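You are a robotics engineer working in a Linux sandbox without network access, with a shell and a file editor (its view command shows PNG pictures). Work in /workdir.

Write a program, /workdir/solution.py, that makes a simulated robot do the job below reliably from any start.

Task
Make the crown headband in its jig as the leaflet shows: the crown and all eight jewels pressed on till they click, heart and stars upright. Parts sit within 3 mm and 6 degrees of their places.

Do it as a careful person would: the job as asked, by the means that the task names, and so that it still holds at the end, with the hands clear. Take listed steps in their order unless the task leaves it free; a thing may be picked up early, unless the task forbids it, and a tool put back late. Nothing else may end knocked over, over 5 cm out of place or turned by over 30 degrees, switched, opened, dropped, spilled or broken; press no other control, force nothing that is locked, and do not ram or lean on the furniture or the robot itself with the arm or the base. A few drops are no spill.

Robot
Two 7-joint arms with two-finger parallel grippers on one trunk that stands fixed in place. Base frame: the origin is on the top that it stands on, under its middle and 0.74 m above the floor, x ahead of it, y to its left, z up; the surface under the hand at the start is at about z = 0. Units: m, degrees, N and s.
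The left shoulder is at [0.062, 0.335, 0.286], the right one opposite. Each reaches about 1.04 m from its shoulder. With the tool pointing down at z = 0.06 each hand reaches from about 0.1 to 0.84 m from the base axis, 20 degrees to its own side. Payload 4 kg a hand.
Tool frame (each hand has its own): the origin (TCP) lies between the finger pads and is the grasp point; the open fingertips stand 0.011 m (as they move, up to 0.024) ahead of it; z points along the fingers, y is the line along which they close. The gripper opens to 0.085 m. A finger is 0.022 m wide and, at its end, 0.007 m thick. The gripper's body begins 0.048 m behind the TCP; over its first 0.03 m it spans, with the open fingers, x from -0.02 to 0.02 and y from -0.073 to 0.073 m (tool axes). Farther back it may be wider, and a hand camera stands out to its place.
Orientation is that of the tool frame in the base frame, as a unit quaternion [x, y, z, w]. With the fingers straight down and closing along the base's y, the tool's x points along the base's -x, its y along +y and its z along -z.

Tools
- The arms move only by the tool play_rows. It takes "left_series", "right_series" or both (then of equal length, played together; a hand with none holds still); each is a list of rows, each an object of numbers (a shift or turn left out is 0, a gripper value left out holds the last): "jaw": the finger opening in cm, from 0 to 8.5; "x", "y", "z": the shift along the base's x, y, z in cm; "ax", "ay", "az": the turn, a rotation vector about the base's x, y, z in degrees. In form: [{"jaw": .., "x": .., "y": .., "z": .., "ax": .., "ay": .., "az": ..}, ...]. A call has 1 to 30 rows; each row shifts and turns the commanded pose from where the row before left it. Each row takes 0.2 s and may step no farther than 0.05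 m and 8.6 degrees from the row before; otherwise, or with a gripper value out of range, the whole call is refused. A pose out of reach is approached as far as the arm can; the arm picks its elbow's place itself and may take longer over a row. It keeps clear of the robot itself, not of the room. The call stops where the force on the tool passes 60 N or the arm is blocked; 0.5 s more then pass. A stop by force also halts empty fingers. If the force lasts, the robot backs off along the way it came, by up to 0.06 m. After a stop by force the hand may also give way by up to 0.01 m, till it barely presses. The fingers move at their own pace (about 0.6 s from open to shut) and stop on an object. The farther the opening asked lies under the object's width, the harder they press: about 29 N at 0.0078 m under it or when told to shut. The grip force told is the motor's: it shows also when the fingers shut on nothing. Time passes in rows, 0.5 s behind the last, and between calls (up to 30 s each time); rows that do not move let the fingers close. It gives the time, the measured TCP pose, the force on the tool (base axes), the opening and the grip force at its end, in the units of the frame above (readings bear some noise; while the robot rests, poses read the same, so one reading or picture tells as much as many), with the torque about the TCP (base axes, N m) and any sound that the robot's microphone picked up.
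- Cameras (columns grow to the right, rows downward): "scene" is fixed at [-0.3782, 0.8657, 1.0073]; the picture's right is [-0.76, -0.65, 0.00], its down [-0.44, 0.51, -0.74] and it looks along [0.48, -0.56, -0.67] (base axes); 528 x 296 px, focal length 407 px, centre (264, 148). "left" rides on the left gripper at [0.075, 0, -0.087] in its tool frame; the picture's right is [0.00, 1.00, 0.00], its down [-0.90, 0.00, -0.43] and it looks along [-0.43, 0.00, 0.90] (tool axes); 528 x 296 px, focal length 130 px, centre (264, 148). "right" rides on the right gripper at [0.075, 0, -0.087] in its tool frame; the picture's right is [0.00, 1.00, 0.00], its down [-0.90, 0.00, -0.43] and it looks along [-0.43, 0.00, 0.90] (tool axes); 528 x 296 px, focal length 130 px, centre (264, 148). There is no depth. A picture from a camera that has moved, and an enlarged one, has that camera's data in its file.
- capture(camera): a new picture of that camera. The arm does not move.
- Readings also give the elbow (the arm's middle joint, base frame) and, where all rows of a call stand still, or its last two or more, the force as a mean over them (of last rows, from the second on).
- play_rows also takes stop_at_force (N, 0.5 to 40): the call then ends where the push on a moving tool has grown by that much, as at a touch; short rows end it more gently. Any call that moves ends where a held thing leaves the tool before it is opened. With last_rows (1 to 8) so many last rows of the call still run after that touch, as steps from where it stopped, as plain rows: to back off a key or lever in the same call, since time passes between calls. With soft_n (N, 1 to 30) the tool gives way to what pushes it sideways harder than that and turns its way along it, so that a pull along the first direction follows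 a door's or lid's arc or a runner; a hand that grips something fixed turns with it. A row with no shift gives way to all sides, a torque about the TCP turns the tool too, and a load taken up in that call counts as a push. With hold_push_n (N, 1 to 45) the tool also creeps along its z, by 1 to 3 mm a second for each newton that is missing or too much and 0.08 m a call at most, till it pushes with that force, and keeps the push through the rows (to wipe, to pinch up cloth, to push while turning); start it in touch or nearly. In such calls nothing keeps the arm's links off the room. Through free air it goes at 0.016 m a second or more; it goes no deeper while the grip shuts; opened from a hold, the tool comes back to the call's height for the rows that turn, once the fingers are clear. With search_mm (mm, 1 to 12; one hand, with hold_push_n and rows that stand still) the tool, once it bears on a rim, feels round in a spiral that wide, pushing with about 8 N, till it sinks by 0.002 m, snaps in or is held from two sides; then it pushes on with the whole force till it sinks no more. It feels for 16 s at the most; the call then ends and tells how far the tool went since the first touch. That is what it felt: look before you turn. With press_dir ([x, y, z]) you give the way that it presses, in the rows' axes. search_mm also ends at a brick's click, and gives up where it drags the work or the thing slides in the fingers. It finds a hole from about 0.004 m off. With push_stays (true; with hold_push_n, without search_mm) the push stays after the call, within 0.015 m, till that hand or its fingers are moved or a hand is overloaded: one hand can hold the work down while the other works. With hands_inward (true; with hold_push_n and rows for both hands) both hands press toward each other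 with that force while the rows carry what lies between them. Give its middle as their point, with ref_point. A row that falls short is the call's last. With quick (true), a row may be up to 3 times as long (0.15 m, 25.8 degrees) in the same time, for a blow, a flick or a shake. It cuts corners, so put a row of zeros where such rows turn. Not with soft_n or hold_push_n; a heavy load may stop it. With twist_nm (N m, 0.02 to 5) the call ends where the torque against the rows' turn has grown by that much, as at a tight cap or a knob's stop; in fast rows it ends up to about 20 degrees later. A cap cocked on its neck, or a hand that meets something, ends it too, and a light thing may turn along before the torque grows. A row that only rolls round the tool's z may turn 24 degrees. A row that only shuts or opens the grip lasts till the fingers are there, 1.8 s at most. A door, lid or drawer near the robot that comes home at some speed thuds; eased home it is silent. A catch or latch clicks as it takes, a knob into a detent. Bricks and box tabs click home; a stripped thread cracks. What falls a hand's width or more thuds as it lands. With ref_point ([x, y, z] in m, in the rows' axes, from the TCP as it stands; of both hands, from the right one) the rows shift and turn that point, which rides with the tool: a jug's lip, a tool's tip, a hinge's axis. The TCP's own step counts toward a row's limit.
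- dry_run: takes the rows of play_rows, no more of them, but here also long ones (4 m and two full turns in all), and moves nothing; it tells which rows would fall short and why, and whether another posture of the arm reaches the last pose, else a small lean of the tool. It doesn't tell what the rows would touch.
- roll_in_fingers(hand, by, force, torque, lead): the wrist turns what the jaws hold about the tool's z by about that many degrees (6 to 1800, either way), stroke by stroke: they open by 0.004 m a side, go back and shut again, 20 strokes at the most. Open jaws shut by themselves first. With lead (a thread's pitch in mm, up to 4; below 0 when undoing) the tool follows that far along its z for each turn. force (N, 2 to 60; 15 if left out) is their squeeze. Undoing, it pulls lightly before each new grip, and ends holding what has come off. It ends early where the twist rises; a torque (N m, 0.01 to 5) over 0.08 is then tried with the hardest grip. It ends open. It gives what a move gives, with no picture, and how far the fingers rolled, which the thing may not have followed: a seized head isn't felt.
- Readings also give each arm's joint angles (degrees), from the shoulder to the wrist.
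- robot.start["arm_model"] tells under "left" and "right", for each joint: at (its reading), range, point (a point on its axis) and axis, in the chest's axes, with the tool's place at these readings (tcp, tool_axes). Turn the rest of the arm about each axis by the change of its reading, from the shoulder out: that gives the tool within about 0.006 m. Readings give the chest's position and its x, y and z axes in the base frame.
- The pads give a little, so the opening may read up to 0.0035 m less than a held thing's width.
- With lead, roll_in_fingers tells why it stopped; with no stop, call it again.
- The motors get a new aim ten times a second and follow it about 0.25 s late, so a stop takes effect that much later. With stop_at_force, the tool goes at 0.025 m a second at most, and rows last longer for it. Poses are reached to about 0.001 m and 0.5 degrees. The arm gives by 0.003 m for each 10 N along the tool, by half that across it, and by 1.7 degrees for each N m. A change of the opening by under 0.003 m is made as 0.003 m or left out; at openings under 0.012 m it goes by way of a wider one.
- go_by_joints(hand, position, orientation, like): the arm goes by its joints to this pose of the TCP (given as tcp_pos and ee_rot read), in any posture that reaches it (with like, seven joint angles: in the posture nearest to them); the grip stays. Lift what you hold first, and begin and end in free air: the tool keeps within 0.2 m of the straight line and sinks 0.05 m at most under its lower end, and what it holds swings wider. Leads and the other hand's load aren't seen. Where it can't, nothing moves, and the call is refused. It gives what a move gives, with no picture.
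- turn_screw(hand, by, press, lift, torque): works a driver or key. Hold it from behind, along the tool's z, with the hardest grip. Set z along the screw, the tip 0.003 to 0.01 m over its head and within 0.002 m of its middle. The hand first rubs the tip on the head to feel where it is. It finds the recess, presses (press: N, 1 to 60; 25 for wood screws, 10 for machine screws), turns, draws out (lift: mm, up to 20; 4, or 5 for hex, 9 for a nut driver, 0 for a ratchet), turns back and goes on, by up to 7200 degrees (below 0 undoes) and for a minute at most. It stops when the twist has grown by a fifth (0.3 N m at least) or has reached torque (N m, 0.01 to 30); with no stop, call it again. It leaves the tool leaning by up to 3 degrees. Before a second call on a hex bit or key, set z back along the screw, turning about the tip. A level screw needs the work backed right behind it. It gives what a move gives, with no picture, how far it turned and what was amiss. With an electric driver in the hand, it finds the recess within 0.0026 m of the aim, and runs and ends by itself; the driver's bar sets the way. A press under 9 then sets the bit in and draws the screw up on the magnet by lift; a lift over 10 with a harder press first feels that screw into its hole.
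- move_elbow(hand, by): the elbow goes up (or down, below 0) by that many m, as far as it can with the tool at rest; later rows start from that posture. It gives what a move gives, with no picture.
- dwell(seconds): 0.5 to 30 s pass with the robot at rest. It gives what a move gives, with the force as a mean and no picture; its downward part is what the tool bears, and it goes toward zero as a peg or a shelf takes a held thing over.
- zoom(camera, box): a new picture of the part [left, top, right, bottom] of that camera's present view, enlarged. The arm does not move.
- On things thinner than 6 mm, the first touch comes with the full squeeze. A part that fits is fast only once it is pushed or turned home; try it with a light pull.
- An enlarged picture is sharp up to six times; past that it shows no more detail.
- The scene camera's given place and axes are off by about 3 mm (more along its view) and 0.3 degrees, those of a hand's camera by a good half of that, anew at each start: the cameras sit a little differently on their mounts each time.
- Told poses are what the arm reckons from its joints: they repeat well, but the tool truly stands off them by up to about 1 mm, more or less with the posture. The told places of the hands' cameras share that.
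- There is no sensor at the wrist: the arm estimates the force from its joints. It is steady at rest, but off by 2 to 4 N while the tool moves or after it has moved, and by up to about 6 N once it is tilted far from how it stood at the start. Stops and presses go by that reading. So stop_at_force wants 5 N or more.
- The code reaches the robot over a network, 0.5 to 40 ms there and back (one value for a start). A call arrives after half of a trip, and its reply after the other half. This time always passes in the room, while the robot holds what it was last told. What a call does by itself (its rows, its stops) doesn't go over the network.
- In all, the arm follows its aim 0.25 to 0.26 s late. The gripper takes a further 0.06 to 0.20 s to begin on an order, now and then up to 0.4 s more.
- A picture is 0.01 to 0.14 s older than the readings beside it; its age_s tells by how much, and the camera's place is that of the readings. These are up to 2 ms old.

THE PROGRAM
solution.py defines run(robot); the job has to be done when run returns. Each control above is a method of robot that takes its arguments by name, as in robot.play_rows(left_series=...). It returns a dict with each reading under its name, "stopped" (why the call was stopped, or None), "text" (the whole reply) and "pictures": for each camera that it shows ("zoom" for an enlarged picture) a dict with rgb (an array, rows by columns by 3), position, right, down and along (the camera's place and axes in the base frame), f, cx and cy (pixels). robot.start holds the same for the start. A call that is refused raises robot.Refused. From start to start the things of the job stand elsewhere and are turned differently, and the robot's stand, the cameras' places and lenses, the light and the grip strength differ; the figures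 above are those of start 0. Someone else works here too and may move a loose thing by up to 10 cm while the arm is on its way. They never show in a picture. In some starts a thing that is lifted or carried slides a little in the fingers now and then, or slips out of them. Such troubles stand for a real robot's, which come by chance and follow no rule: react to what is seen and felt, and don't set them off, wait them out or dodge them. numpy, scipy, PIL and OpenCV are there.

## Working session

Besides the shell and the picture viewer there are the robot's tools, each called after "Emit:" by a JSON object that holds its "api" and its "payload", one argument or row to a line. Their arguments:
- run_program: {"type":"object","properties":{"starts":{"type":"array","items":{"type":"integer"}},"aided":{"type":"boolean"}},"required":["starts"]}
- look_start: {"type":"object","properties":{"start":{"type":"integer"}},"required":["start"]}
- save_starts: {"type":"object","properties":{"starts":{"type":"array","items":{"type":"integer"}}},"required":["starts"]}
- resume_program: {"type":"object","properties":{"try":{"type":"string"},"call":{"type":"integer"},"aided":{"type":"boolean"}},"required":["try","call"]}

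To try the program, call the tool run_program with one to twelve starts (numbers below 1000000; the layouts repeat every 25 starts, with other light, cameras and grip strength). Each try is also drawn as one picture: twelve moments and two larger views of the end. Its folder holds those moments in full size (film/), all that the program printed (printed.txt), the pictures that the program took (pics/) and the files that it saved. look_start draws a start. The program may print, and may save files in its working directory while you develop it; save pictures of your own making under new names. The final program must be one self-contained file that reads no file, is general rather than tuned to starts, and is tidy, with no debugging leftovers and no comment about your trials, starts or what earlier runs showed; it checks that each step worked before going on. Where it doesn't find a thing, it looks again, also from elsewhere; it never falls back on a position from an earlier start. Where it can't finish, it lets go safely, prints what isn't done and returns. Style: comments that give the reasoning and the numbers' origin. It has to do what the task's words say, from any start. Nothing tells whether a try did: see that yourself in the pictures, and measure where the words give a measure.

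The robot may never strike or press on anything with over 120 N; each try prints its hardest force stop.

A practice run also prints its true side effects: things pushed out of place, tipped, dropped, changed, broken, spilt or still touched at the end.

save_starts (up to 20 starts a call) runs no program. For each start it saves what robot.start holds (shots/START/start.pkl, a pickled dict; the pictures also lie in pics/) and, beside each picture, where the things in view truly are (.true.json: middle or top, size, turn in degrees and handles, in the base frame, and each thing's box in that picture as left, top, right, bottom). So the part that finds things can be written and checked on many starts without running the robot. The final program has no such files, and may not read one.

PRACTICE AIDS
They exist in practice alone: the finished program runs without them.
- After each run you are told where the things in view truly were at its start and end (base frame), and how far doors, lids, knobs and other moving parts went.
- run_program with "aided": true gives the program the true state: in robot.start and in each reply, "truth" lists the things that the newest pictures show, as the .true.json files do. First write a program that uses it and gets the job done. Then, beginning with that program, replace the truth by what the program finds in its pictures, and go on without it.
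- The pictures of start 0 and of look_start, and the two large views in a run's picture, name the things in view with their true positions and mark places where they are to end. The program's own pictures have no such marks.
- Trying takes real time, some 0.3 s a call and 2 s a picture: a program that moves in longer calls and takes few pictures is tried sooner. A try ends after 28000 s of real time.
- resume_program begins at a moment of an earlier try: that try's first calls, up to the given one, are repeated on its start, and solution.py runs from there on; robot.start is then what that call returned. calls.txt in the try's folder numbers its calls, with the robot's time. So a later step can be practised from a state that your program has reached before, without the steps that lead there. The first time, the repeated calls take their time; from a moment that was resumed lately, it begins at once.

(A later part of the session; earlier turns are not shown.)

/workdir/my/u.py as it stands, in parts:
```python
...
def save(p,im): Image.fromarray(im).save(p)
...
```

View /workdir/my/final_156.png

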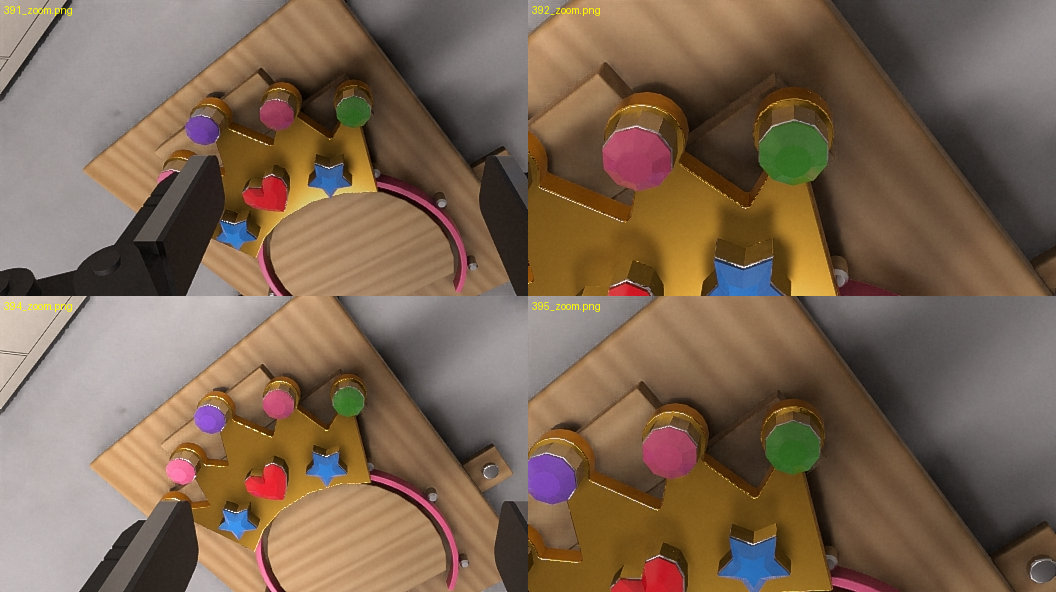

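Emit:
{"api": "run_program", "payload": {
  "starts": [164,165,166,167,168,169,170,171,172,173,174,175]
}}

```text
start 164: the program ran to its end; ended at 377 s after 367 calls; force stops 0; side effects: none; picture: runs/042_start164/film.png
truly, at the start (base frame, m): gold crown middle [0.07, -0.114, 0.017], turned -129.0 degrees; red heart jewel middle [0.456, -0.506, 0.01], turned -41.0 degrees; blue star jewel middle [0.483, -0.439, 0.01], turned -52.0 degrees; blue star jewel middle [0.432, -0.571, 0.01], turned -86.0 degrees; green round jewel middle [0.39, -0.48, 0.01], turned -66.0 degrees; pink round jewel middle [0.476, -0.551, 0.01], turned -57.0 degrees; pink round jewel middle [0.411, -0.525, 0.01], turned -46.0 degrees; leaflet middle [0.501, -0.163, 0.133], turned -39.0 degrees; jewel tray middle [0.456, -0.505, 0.005], turned -66.0 degrees; pink headband middle [0.246, -0.32, 0.016], turned -45.0 degrees
truly, at the end (base frame, m): gold crown middle [0.304, -0.265, 0.023], turned -46.0 degrees; red heart jewel middle [0.296, -0.273, 0.033], turned -45.0 degrees; blue star jewel middle [0.269, -0.255, 0.033], turned 25.0 degrees; blue star jewel middle [0.312, -0.299, 0.033], turned -45.0 degrees; green round jewel middle [0.265, -0.219, 0.033], turned -9.0 degrees; pink round jewel middle [0.297, -0.226, 0.033], turned -10.0 degrees; purple round jewel middle [0.329, -0.241, 0.033], turned -51.0 degrees; pink round jewel middle [0.342, -0.273, 0.033], turned -10.0 degrees; green round jewel middle [0.348, -0.305, 0.033], turned -47.0 degrees; pink headband middle [0.247, -0.32, 0.016], turned -46.0 degrees; leaflet middle [0.501, -0.163, 0.133], turned -39.0 degrees; jewel tray middle [0.457, -0.506, 0.005], turned -66.0 degrees
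The crown and all eight jewels have clicked into their places.

start 165: the program ran to its end; ended at 409 s after 394 calls; force stops 0; side effects: none; picture: runs/042_start165/film.png
truly, at the start (base frame, m): gold crown middle [0.125, -0.153, 0.016], turned -164.0 degrees; red heart jewel middle [0.418, -0.512, 0.01], turned -24.0 degrees; blue star jewel middle [0.424, -0.439, 0.01], turned -35.0 degrees; blue star jewel middle [0.415, -0.581, 0.01], turned -69.0 degrees; green round jewel middle [0.348, -0.506, 0.01], turned -49.0 degrees; pink round jewel middle [0.451, -0.549, 0.01], turned -40.0 degrees; purple round jewel middle [0.456, -0.478, 0.01], turned -49.0 degrees; pink round jewel middle [0.381, -0.544, 0.01], turned -29.0 degrees; green round jewel middle [0.489, -0.516, 0.01], turned -49.0 degrees; leaflet middle [0.534, -0.175, 0.133], turned -35.0 degrees; jewel tray middle [0.418, -0.511, 0.005], turned -49.0 degrees; pink headband middle [0.246, -0.32, 0.016], turned -45.0 degrees
truly, at the end (base frame, m): gold crown middle [0.303, -0.266, 0.023], turned -46.0 degrees; red heart jewel middle [0.295, -0.273, 0.033], turned -47.0 degrees; blue star jewel middle [0.268, -0.256, 0.033], turned 25.0 degrees; blue star jewel middle [0.311, -0.299, 0.033], turned -44.0 degrees; green round jewel middle [0.264, -0.22, 0.033], turned 25.0 degrees; pink round jewel middle [0.341, -0.273, 0.033], turned -9.0 degrees; purple round jewel middle [0.328, -0.241, 0.033], turned -14.0 degrees; pink round jewel middle [0.296, -0.227, 0.033], turned 27.0 degrees; green round jewel middle [0.348, -0.306, 0.033], turned -11.0 degrees; pink headband middle [0.246, -0.321, 0.016], turned -46.0 degrees; leaflet middle [0.534, -0.175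, 0.133], turned -35.0 degrees; jewel tray middle [0.419, -0.511, 0.005], turned -49.0 degrees
Trouble: the purple round jewel has moved
The crown and all eight jewels have clicked into their places.

start 166: the program ran to its end; ended at 366 s after 360 calls; force stops 0; side effects: none; picture: runs/042_start166/film.png
truly, at the start (base frame, m): gold crown middle [0.233, 0.253, 0.007], turned 8.0 degrees; blue star jewel middle [0.212, -0.077, 0.01], turned -78.0 degrees; purple round jewel middle [0.209, -0.127, 0.01], turned -92.0 degrees; green round jewel middle [0.207, -0.177, 0.01], turned -92.0 degrees; leaflet middle [0.468, 0.145, 0.133], turned -78.0 degrees; pink headband middle [0.148, 0.1, 0.016], turned -90.0 degrees
truly, at the end (base frame, m): gold crown middle [0.226, 0.097, 0.023], turned -92.0 degrees; red heart jewel middle [0.215, 0.097, 0.033], turned -92.0 degrees; blue star jewel middle [0.208, 0.067, 0.033], turned -92.0 degrees; pink round jewel middle [0.247, 0.064, 0.033], turned -56.0 degrees; purple round jewel middle [0.261, 0.096, 0.033], turned -56.0 degrees; pink round jewel middle [0.249, 0.128, 0.033], turned -19.0 degrees; green round jewel middle [0.229, 0.037, 0.033], turned -93.0 degrees; pink headband middle [0.147, 0.099, 0.016], turned -91.0 degrees; jewel tray middle [0.159, -0.125, 0.005], turned -92.0 degrees; leaflet middle [0.468, 0.145, 0.133], turned -78.0 degrees
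The crown and all eight jewels have clicked into their places.

start 167: the program ran to its end; ended at 392 s after 366 calls; force stops 0; side effects: none; picture: runs/042_start167/film.png
truly, at the start (base frame, m): gold crown middle [0.196, 0.249, 0.017], turned -125.0 degrees; red heart jewel middle [0.228, -0.286, 0.01], turned -62.0 degrees; blue star jewel middle [0.277, -0.233, 0.01], turned -73.0 degrees; blue star jewel middle [0.183, -0.339, 0.01], turned -107.0 degrees; pink round jewel middle [0.232, -0.336, 0.01], turned -78.0 degrees; purple round jewel middle [0.279, -0.283, 0.01], turned -87.0 degrees; green round jewel middle [0.282, -0.333, 0.01], turned -87.0 degrees; leaflet middle [0.501, -0.073, 0.133], turned -91.0 degrees; pink headband middle [0.148, 0.0, 0.016], turned -90.0 degrees
truly, at the end (base frame, m): gold crown middle [0.227, 0.001, 0.023], turned -90.0 degrees; red heart jewel middle [0.216, 0.001, 0.033], turned -90.0 degrees; blue star jewel middle [0.209, -0.029, 0.033], turned -91.0 degrees; blue star jewel middle [0.208, 0.03, 0.033], turned -162.0 degrees; green round jewel middle [0.231, -0.059, 0.033], turned -91.0 degrees; pink round jewel middle [0.249, 0.033, 0.033], turned -53.0 degrees; purple round jewel middle [0.262, 0.001, 0.033], turned -92.0 degrees; pink round jewel middle [0.249, -0.031, 0.033], turned -55.0 degrees; green round jewel middle [0.231, 0.061, 0.033], turned -54.0 degrees; pink headband middle [0.148, 0.001, 0.016], turned -90.0 degrees; leaflet middle [0.501, -0.073, 0.133], turned -91.0 degrees; jewel tray middle [0.23, -0.287, 0.005], turned -87.0 degrees
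The crown and all eight jewels have clicked into their places.

start 168: the program ran to its end; ended at 477 s after 424 calls; force stops 0; side effects: none; picture: runs/042_start168/film.png
truly, at the start (base frame, m): gold crown middle [0.094, -0.121, 0.018], turned 76.0 degrees; red heart jewel middle [0.392, -0.461, 0.01], turned -21.0 degrees; blue star jewel middle [0.395, -0.388, 0.01], turned -32.0 degrees; blue star jewel middle [0.391, -0.53, 0.01], turned -66.0 degrees; green round jewel middle [0.322, -0.458, 0.01], turned -46.0 degrees; pink round jewel middle [0.427, -0.496, 0.01], turned -37.0 degrees; purple round jewel middle [0.428, -0.425, 0.01], turned -46.0 degrees; pink round jewel middle [0.356, -0.494, 0.01], turned -26.0 degrees; green round jewel middle [0.463, -0.461, 0.01], turned -46.0 degrees; leaflet middle [0.468, -0.121, 0.133], turned -38.0 degrees; jewel tray middle [0.392, -0.46, 0.005], turned -46.0 degrees; pink headband middle [0.246, -0.32, 0.016], turned -45.0 degrees
truly, at the end (base frame, m): gold crown middle [0.305, -0.267, 0.023], turned -48.0 degrees; red heart jewel middle [0.297, -0.275, 0.033], turned -50.0 degrees; blue star jewel middle [0.312, -0.301, 0.033], turned -45.0 degrees; blue star jewel middle [0.271, -0.257, 0.033], turned 24.0 degrees; green round jewel middle [0.348, -0.309, 0.033], turned -13.0 degrees; pink round jewel middle [0.343, -0.276, 0.033], turned -11.0 degrees; purple round jewel middle [0.331, -0.244, 0.033], turned -14.0 degrees; pink round jewel middle [0.3, -0.229, 0.033], turned 27.0 degrees; green round jewel middle [0.268, -0.22, 0.033], turned -9.0 degrees; pink headband middle [0.246, -0.32, 0.016], turned -48.0 degrees; leaflet middle [0.468, -0.121, 0.133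], turned -38.0 degrees; jewel tray middle [0.392, -0.459, 0.005], turned -46.0 degrees
Trouble: the hand was stopped on its way
The crown and all eight jewels have clicked into their places.

start 169: the program ran to its end; ended at 386 s after 369 calls; force stops 0; side effects: none; picture: runs/042_start169/film.png
truly, at the start (base frame, m): gold crown middle [0.163, -0.117, 0.008], turned 72.0 degrees; red heart jewel middle [0.38, -0.535, 0.01], turned -17.0 degrees; blue star jewel middle [0.377, -0.463, 0.01], turned -28.0 degrees; blue star jewel middle [0.385, -0.605, 0.01], turned -62.0 degrees; green round jewel middle [0.31, -0.538, 0.01], turned -42.0 degrees; pink round jewel middle [0.418, -0.568, 0.01], turned -33.0 degrees; purple round jewel middle [0.414, -0.497, 0.01], turned -42.0 degrees; pink round jewel middle [0.347, -0.572, 0.01], turned -22.0 degrees; green round jewel middle [0.451, -0.53, 0.01], turned -42.0 degrees; leaflet middle [0.439, -0.062, 0.133], turned -34.0 degrees; jewel tray middle [0.38, -0.534, 0.005], turned -42.0 degrees
truly, at the end (base frame, m): gold crown middle [0.304, -0.267, 0.023], turned -46.0 degrees; red heart jewel middle [0.296, -0.274, 0.033], turned -47.0 degrees; blue star jewel middle [0.269, -0.257, 0.033], turned 25.0 degrees; blue star jewel middle [0.312, -0.301, 0.033], turned -45.0 degrees; green round jewel middle [0.266, -0.22, 0.033], turned 26.0 degrees; pink round jewel middle [0.298, -0.228, 0.033], turned 26.0 degrees; purple round jewel middle [0.329, -0.242, 0.033], turned -11.0 degrees; pink round jewel middle [0.342, -0.274, 0.033], turned 25.0 degrees; green round jewel middle [0.348, -0.307, 0.033], turned -12.0 degrees; pink headband middle [0.246, -0.321, 0.016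], turned -47.0 degrees; leaflet middle [0.439, -0.062, 0.133], turned -34.0 degrees; jewel tray middle [0.38, -0.534, 0.005], turned -42.0 degrees
Trouble: the red heart has moved
The crown and all eight jewels have clicked into their places.

start 170: the program ran to its end; ended at 427 s after 405 calls; force stops 0; side effects: none; picture: runs/042_start170/film.png
truly, at the start (base frame, m): gold crown middle [0.136, -0.211, 0.01], turned 37.0 degrees; red heart jewel middle [0.437, -0.518, 0.01], turned -51.0 degrees; blue star jewel middle [0.475, -0.456, 0.01], turned -62.0 degrees; blue star jewel middle [0.403, -0.578, 0.01], turned -96.0 degrees; green round jewel middle [0.377, -0.481, 0.01], turned -76.0 degrees; pink round jewel middle [0.45, -0.566, 0.01], turned -67.0 degrees; purple round jewel middle [0.486, -0.505, 0.01], turned -76.0 degrees; pink round jewel middle [0.389, -0.529, 0.01], turned -56.0 degrees; green round jewel middle [0.499, -0.553, 0.01], turned -76.0 degrees; leaflet middle [0.426, -0.1, 0.133], turned -57.0 degrees; jewel tray middle [0.438, -0.517, 0.005], turned -76.0 degrees; pink headband middle [0.246, -0.32, 0.016], turned -45.0 degrees
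truly, at the end (base frame, m): gold crown middle [0.303, -0.265, 0.023], turned -46.0 degrees; red heart jewel middle [0.295, -0.273, 0.033], turned -47.0 degrees; blue star jewel middle [0.311, -0.299, 0.033], turned -45.0 degrees; blue star jewel middle [0.269, -0.257, 0.033], turned -119.0 degrees; green round jewel middle [0.347, -0.306, 0.033], turned -46.0 degrees; pink round jewel middle [0.297, -0.227, 0.033], turned -11.0 degrees; purple round jewel middle [0.328, -0.241, 0.033], turned -46.0 degrees; pink round jewel middle [0.341, -0.273, 0.033], turned -10.0 degrees; green round jewel middle [0.264, -0.219, 0.033], turned -10.0 degrees; pink headband middle [0.246, -0.32, 0.016], turned -46.0 degrees; leaflet middle [0.426, -0.1, 0.133], turned -57.0 degrees; jewel tray middle [0.437, -0.517, 0.005], turned -76.0 degrees
Trouble: the fingers did not close squarely on the crown
Trouble: the blue star has moved
The crown and all eight jewels have clicked into their places.

start 171: the program ran to its end; ended at 405 s after 359 calls; force stops 0; side effects: none; picture: runs/042_start171/film.png
truly, at the start (base frame, m): gold crown middle [0.132, -0.204, 0.01], turned -152.0 degrees; red heart jewel middle [0.398, -0.53, 0.01], turned -6.0 degrees; blue star jewel middle [0.381, -0.46, 0.01], turned -17.0 degrees; blue star jewel middle [0.417, -0.597, 0.01], turned -51.0 degrees; green round jewel middle [0.33, -0.547, 0.01], turned -31.0 degrees; pink round jewel middle [0.441, -0.555, 0.01], turned -22.0 degrees; purple round jewel middle [0.424, -0.486, 0.01], turned -31.0 degrees; pink round jewel middle [0.373, -0.572, 0.01], turned -11.0 degrees; green round jewel middle [0.467, -0.512, 0.01], turned -31.0 degrees; leaflet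 middle [0.554, -0.197, 0.133], turned -66.0 degrees; jewel tray middle [0.398, -0.529, 0.005], turned -31.0 degrees; pink headband middle [0.246, -0.32, 0.016], turned -45.0 degrees
truly, at the end (base frame, m): gold crown middle [0.303, -0.265, 0.023], turned -46.0 degrees; red heart jewel middle [0.296, -0.272, 0.033], turned -46.0 degrees; blue star jewel middle [0.31, -0.298, 0.033], turned 27.0 degrees; blue star jewel middle [0.269, -0.255, 0.033], turned 25.0 degrees; green round jewel middle [0.348, -0.305, 0.033], turned 26.0 degrees; pink round jewel middle [0.342, -0.272, 0.033], turned 26.0 degrees; purple round jewel middle [0.329, -0.24, 0.033], turned 26.0 degrees; pink round jewel middle [0.297, -0.226, 0.033], turned 62.0 degrees; green round jewel middle [0.265, -0.219, 0.033], turned 26.0 degrees; pink headband middle [0.247, -0.32, 0.016], turned -46.0 degrees; leaflet middle [0.554, -0.197, 0.133], turned -66.0 degrees; jewel tray middle [0.398, -0.529, 0.005], turned -31.0 degrees
The crown and all eight jewels have clicked into their places.

start 172: the program ran to its end; ended at 381 s after 368 calls; force stops 0; side effects: none; picture: runs/042_start172/film.png
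truly, at the start (base frame, m): gold crown middle [0.169, -0.143, 0.01], turned -102.0 degrees; red heart jewel middle [0.465, -0.512, 0.01], turned -56.0 degrees; blue star jewel middle [0.509, -0.454, 0.01], turned -67.0 degrees; blue star jewel middle [0.426, -0.569, 0.01], turned -101.0 degrees; green round jewel middle [0.409, -0.47, 0.01], turned -81.0 degrees; pink round jewel middle [0.474, -0.561, 0.01], turned -72.0 degrees; pink round jewel middle [0.417, -0.519, 0.01], turned -61.0 degrees; green round jewel middle [0.524, -0.553, 0.01], turned -81.0 degrees; leaflet middle [0.427, -0.081, 0.133], turned -43.0 degrees; jewel tray middle [0.466, -0.511, 0.005], turned -81.0 degrees; pink headband middle [0.246, -0.32, 0.016], turned -45.0 degrees
truly, at the end (base frame, m): gold crown middle [0.304, -0.266, 0.023], turned -46.0 degrees; red heart jewel middle [0.296, -0.273, 0.033], turned -47.0 degrees; blue star jewel middle [0.312, -0.299, 0.033], turned -45.0 degrees; blue star jewel middle [0.27, -0.256, 0.033], turned -47.0 degrees; green round jewel middle [0.348, -0.306, 0.033], turned -47.0 degrees; pink round jewel middle [0.298, -0.227, 0.033], turned -8.0 degrees; purple round jewel middle [0.329, -0.241, 0.033], turned -46.0 degrees; pink round jewel middle [0.342, -0.273, 0.033], turned -10.0 degrees; green round jewel middle [0.266, -0.219, 0.033], turned -11.0 degrees; pink headband middle [0.247, -0.32, 0.016], turned -46.0 degrees; leaflet middle [0.427, -0.081, 0.133], turned -43.0 degrees; jewel tray middle [0.466, -0.511, 0.005], turned -81.0 degrees
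Trouble: the blue star has moved
The crown and all eight jewels have clicked into their places.

start 173: the program ran to its end; ended at 394 s after 369 calls; force stops 0; side effects: none; picture: runs/042_start173/film.png
truly, at the start (base frame, m): gold crown middle [0.177, -0.107, 0.007], turned 50.0 degrees; red heart jewel middle [0.337, -0.495, 0.01], turned 6.0 degrees; blue star jewel middle [0.306, -0.43, 0.01], turned -5.0 degrees; blue star jewel middle [0.369, -0.557, 0.01], turned -39.0 degrees; green round jewel middle [0.273, -0.525, 0.01], turned -19.0 degrees; pink round jewel middle [0.384, -0.51, 0.01], turned -10.0 degrees; purple round jewel middle [0.353, -0.447, 0.01], turned -19.0 degrees; pink round jewel middle [0.321, -0.541, 0.01], turned 1.0 degrees; green round jewel middle [0.4, -0.463, 0.01], turned -19.0 degrees; leaflet middle [0.494, -0.12, 0.133], turned -53.0 degrees; jewel tray middle [0.337, -0.494, 0.005], turned -19.0 degrees; pink headband middle [0.211, -0.284, 0.016], turned -45.0 degrees
truly, at the end (base frame, m): gold crown middle [0.268, -0.23, 0.023], turned -46.0 degrees; red heart jewel middle [0.261, -0.237, 0.033], turned -46.0 degrees; blue star jewel middle [0.234, -0.22, 0.033], turned 25.0 degrees; blue star jewel middle [0.275, -0.264, 0.033], turned 28.0 degrees; green round jewel middle [0.313, -0.27, 0.033], turned 25.0 degrees; pink round jewel middle [0.262, -0.191, 0.033], turned 62.0 degrees; purple round jewel middle [0.294, -0.205, 0.033], turned 24.0 degrees; pink round jewel middle [0.307, -0.238, 0.033], turned 62.0 degrees; green round jewel middle [0.23, -0.184, 0.033], turned 25.0 degrees; pink headband middle [0.212, -0.285, 0.016], turned -46.0 degrees; leaflet middle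 [0.494, -0.12, 0.133], turned -53.0 degrees; jewel tray middle [0.335, -0.494, 0.005], turned -19.0 degrees
The crown and all eight jewels have clicked into their places.

start 174: the program ran to its end; ended at 431 s after 409 calls; force stops 0; side effects: none; picture: runs/042_start174/film.png
truly, at the start (base frame, m): gold crown middle [0.098, -0.184, 0.017], turned -56.0 degrees; red heart jewel middle [0.391, -0.525, 0.01], turned -24.0 degrees; blue star jewel middle [0.397, -0.453, 0.01], turned -35.0 degrees; blue star jewel middle [0.387, -0.595, 0.01], turned -69.0 degrees; green round jewel middle [0.321, -0.519, 0.01], turned -49.0 degrees; pink round jewel middle [0.353, -0.557, 0.01], turned -29.0 degrees; leaflet middle [0.384, -0.053, 0.133], turned -37.0 degrees; jewel tray middle [0.391, -0.524, 0.005], turned -49.0 degrees; pink headband middle [0.246, -0.32, 0.016], turned -45.0 degrees
truly, at the end (base frame, m): gold crown middle [0.305, -0.268, 0.023], turned -48.0 degrees; red heart jewel middle [0.297, -0.275, 0.033], turned -47.0 degrees; blue star jewel middle [0.312, -0.302, 0.033], turned -46.0 degrees; blue star jewel middle [0.271, -0.257, 0.033], turned 24.0 degrees; green round jewel middle [0.268, -0.221, 0.033], turned 24.0 degrees; pink round jewel middle [0.3, -0.23, 0.033], turned 23.0 degrees; purple round jewel middle [0.331, -0.245, 0.033], turned -8.0 degrees; pink round jewel middle [0.343, -0.277, 0.033], turned 24.0 degrees; green round jewel middle [0.348, -0.31, 0.033], turned -15.0 degrees; pink headband middle [0.247, -0.321, 0.016], turned -48.0 degrees; leaflet middle [0.384, -0.053, 0.133], turned -37.0 degrees; jewel tray middle [0.391, -0.524, 0.005], turned -49.0 degrees
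Trouble: something is in the way of the hand at the crown
Trouble: the crown has slipped in the fingers, or out of them
The crown and all eight jewels have clicked into their places.

start 175: the program ran to its end; ended at 377 s after 360 calls; force stops 0; side effects: none; picture: runs/042_start175/film.png
truly, at the start (base frame, m): gold crown middle [0.283, 0.426, 0.007], turned -109.0 degrees; red heart jewel middle [0.21, -0.09, 0.01], turned -35.0 degrees; blue star jewel middle [0.229, -0.02, 0.01], turned -46.0 degrees; blue star jewel middle [0.193, -0.157, 0.01], turned -80.0 degrees; green round jewel middle [0.142, -0.071, 0.01], turned -60.0 degrees; pink round jewel middle [0.235, -0.132, 0.01], turned -51.0 degrees; purple round jewel middle [0.254, -0.064, 0.01], turned -60.0 degrees; pink round jewel middle [0.167, -0.114, 0.01], turned -40.0 degrees; green round jewel middle [0.279, -0.107, 0.01], turned -60.0 degrees; leaflet middle [0.486, 0.293, 0.133], turned -88.0 degrees; jewel tray middle [0.21, -0.089, 0.005], turned -60.0 degrees; pink headband middle [0.148, 0.2, 0.016], turned -90.0 degrees
truly, at the end (base frame, m): gold crown middle [0.226, 0.203, 0.023], turned -88.0 degrees; red heart jewel middle [0.216, 0.203, 0.033], turned -89.0 degrees; blue star jewel middle [0.207, 0.233, 0.033], turned -17.0 degrees; blue star jewel middle [0.21, 0.172, 0.033], turned -87.0 degrees; green round jewel middle [0.233, 0.143, 0.033], turned -53.0 degrees; pink round jewel middle [0.25, 0.172, 0.033], turned -18.0 degrees; purple round jewel middle [0.262, 0.204, 0.033], turned -53.0 degrees; pink round jewel middle [0.248, 0.236, 0.033], turned -16.0 degrees; green round jewel middle [0.229, 0.263, 0.033], turned -18.0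 degrees; pink headband middle [0.147, 0.2, 0.016], turned -88.0 degrees; jewel tray middle [0.21, -0.089, 0.005], turned -60.0 degrees; leaflet middle [0.486, 0.293, 0.133], turned -88.0 degrees
The crown and all eight jewels have clicked into their places.
```

```bash
cd /workdir && python3 - <<'E'
import glob
from PIL import Image, ImageDraw
W,H=396,222
sheet=Image.new('RGB',(W*4,H*6))
for r,d in enumerate(['runs/041_start156','runs/042_start166']):
    fs=sorted(glob.glob(d+'/pics/*.png'))[-20:]
    fs=fs[:8]+fs[-4:]
    for i,f in enumerate(fs):
        im=Image.open(f).convert('RGB'); im.thumbnail((W,H))
        ImageDraw.Draw(im).text((4,4),d[-3:]+' '+f.split('/')[-1],fill=(255,255,0))
        sheet.paste(im,((i%4)*W,(r*3+i//4)*H))
sheet.save('my/final_hidden.png')
E
ls runs/042_start168; head -5 runs/042_start168/calls.txt; for s in 168 170 174; do echo == $s; grep -n -i -E "stop|block|refus" runs/042_start$s/calls.txt | cut -c1-260 | head -12; done
```

```text
calls.txt
film
film.png
pics
printed.txt
solution.py
1 0.9 s play_rows
2 1.9 s play_rows
3 5.6 s play_rows
4 8.2 s play_rows
5 8.2 s zoom
== 168
== 170
== 174
```

View /workdir/my/final_hidden.png

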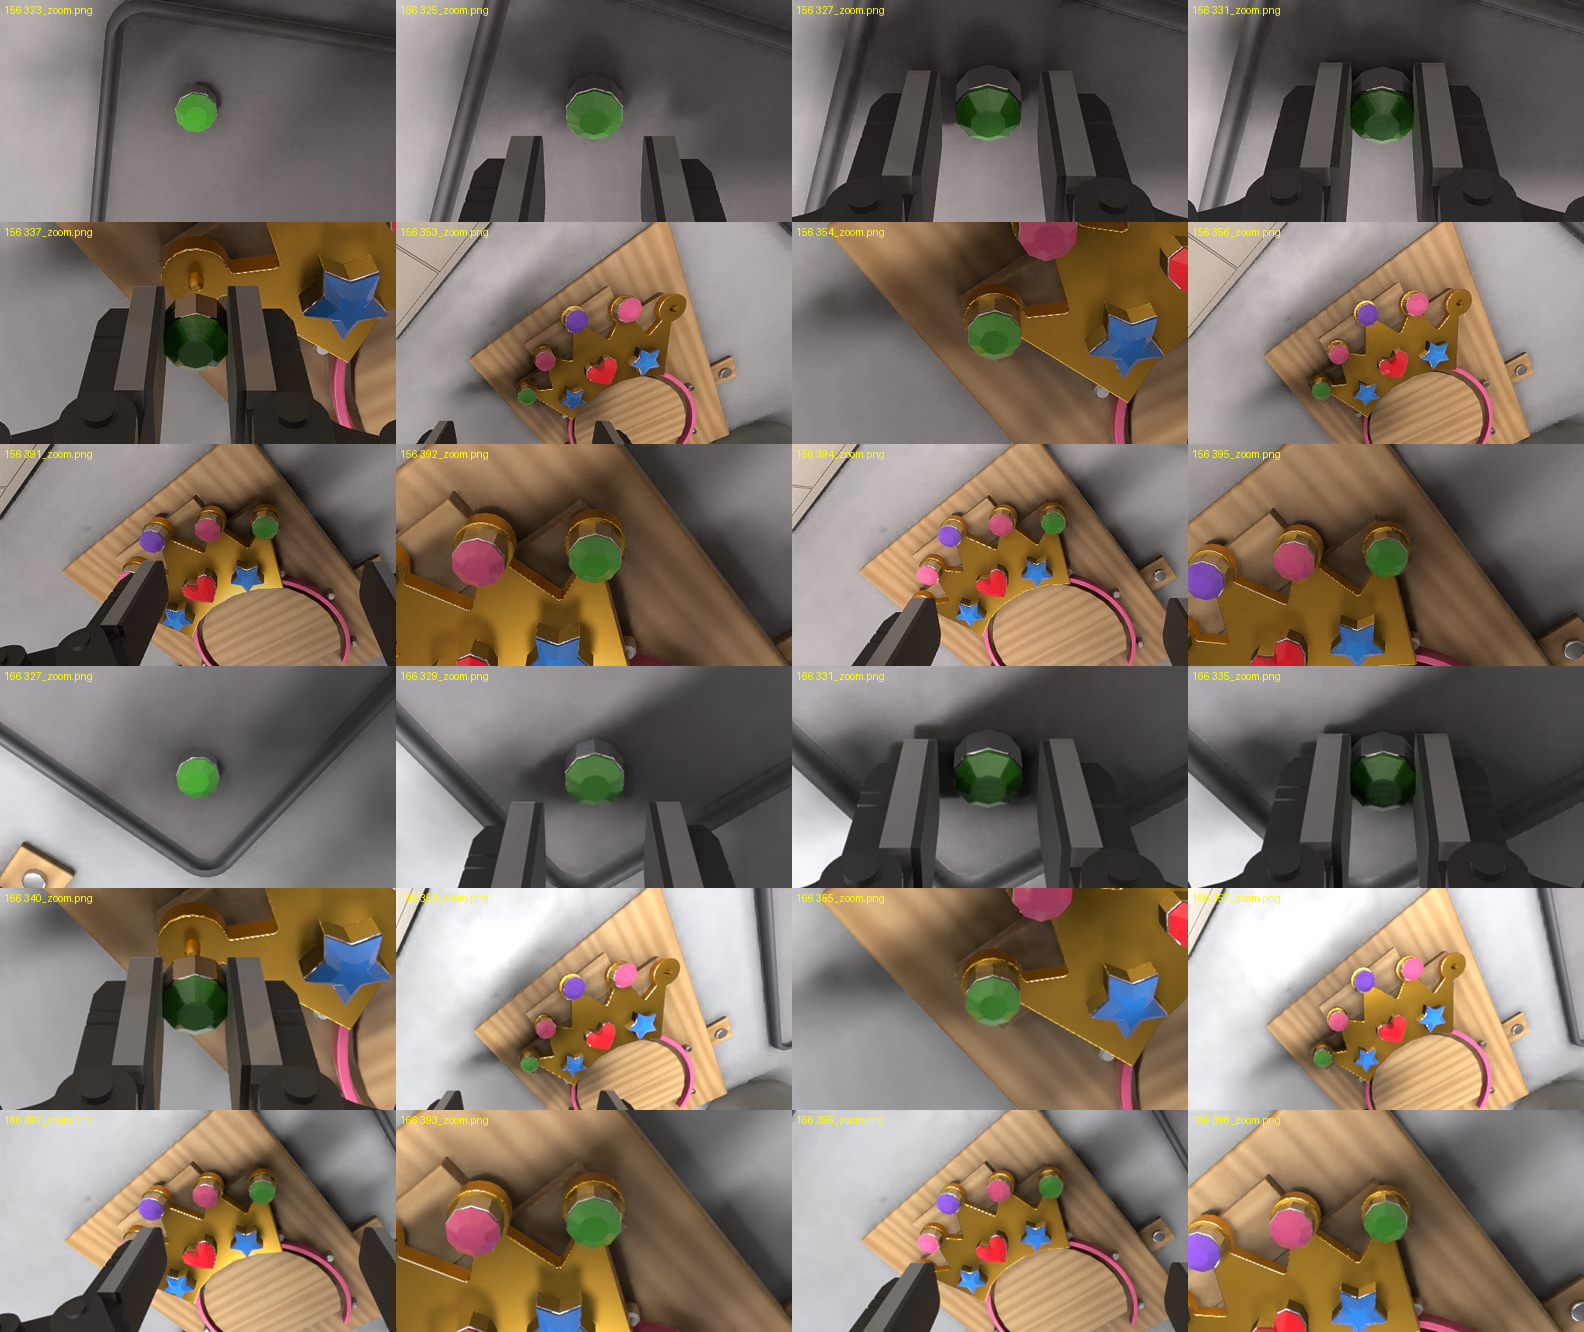

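```bash
cd /workdir && grep -n -E "was stopped on its way|in the way of the hand|did not close squarely|has slipped in the fingers" solution.py; python3 - <<'E'
import glob
from PIL import Image, ImageDraw
W,H=264,148
for d in ['runs/042_start168','runs/042_start170','runs/042_start174','runs/041_start153']:
    fs=sorted(glob.glob(d+'/pics/*.png'))[:48]
    sheet=Image.new('RGB',(W*6,H*8))
    for i,f in enumerate(fs):
        im=Image.open(f).convert('RGB'); im.thumbnail((W,H))
        ImageDraw.Draw(im).text((4,4),f.split('/')[-1],fill=(255,255,0))
        sheet.paste(im,((i%6)*W,(i//6)*H))
    sheet.save('my/trouble_'+d[-3:]+'.png')
E
sed -n 1,110p runs/042_start168/calls.txt | tr '\n' ';'
```

```text
1084:            raise Trouble('the hand was stopped on its way')
1188:                    raise Trouble('the hand was stopped on its way to look around')
1409:                    raise Trouble('something is in the way of the hand at the ' + kind.name)
1425:            raise Trouble('the fingers did not close squarely on the ' + kind.name)
1432:            raise Trouble('the %s has slipped in the fingers, or out of them' % plan.kind.name)
1 0.9 s play_rows;2 1.9 s play_rows;3 5.6 s play_rows;4 8.2 s play_rows;5 8.2 s zoom;6 8.5 s zoom;7 8.7 s capture;8 8.8 s capture;9 9.4 s zoom;10 9.4 s zoom;11 11.4 s play_rows;12 19.8 s go_by_joints;13 20.5 s play_rows;14 21.6 s play_rows;15 30.5 s go_by_joints;16 31.2 s play_rows;17 31.2 s zoom;18 32.3 s play_rows;19 32.3 s zoom;20 33.9 s play_rows;21 33.9 s zoom;22 35.5 s play_rows;23 42.8 s go_by_joints;24 43.6 s play_rows;25 43.6 s capture;26 43.6 s zoom;27 43.8 s zoom;28 52.5 s go_by_joints;29 53.2 s play_rows;30 56.7 s go_by_joints;31 57.4 s play_rows;32 57.4 s zoom;33 58.5 s play_rows;34 58.5 s zoom;35 60.0 s play_rows;36 60.1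 s zoom;37 61.4 s play_rows;38 65.5 s go_by_joints;39 66.3 s play_rows;40 66.3 s capture;41 66.3 s zoom;42 66.5 s zoom;43 68.3 s play_rows;44 68.3 s zoom;45 70.5 s play_rows;46 70.5 s zoom;47 71.9 s play_rows;48 71.9 s zoom;49 72.0 s zoom;50 73.7 s play_rows;51 76.4 s go_by_joints;52 77.8 s play_rows;53 79.5 s play_rows;54 80.6 s play_rows;55 91.4 s go_by_joints;56 92.1 s play_rows;57 92.1 s capture;58 92.2 s zoom;59 101.1 s go_by_joints;60 101.9 s play_rows;61 110.5 s go_by_joints;62 111.2 s play_rows;63 111.2 s zoom;64 112.3 s play_rows;65 112.3 s zoom;66 113.9 s play_rows;67 113.9 s zoom;68 115.3 s play_rows;69 119.5 s go_by_joints;70 120.2 s play_rows;71 120.2 s capture;72 120.3 s zoom;73 120.4 s zoom;74 122.1 s play_rows;75 122.1 s zoom;76 124.2 s play_rows;77 124.2 s zoom;78 125.8 s play_rows;79 125.8 s zoom;80 125.8 s zoom;81 127.8 s play_rows;82 132.1 s go_by_joints;83 132.8 s play_rows;84 134.4 s play_rows;85 134.4 s zoom;86 134.4 s zoom;87 135.6 s play_rows;88 137.5 s play_rows;89 138.7 s play_rows;90 139.8 s play_rows;91 140.9 s play_rows;92 142.1 s play_rows;93 143.2 s play_rows;94 144.3 s play_rows;95 145.4 s play_rows;96 146.8 s play_rows;97 147.9 s play_rows;98 149.0 s play_rows;99 149.1 s zoom;100 150.4 s play_rows;101 150.4 s zoom;102 159.4 s go_by_joints;103 160.2 s play_rows;104 163.5 s go_by_joints;105 164.3 s play_rows;106 165.6 s play_rows;107 165.6 s zoom;108 167.0 s play_rows;109 167.0 s zoom;110 169.9 s go_by_joints;
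```

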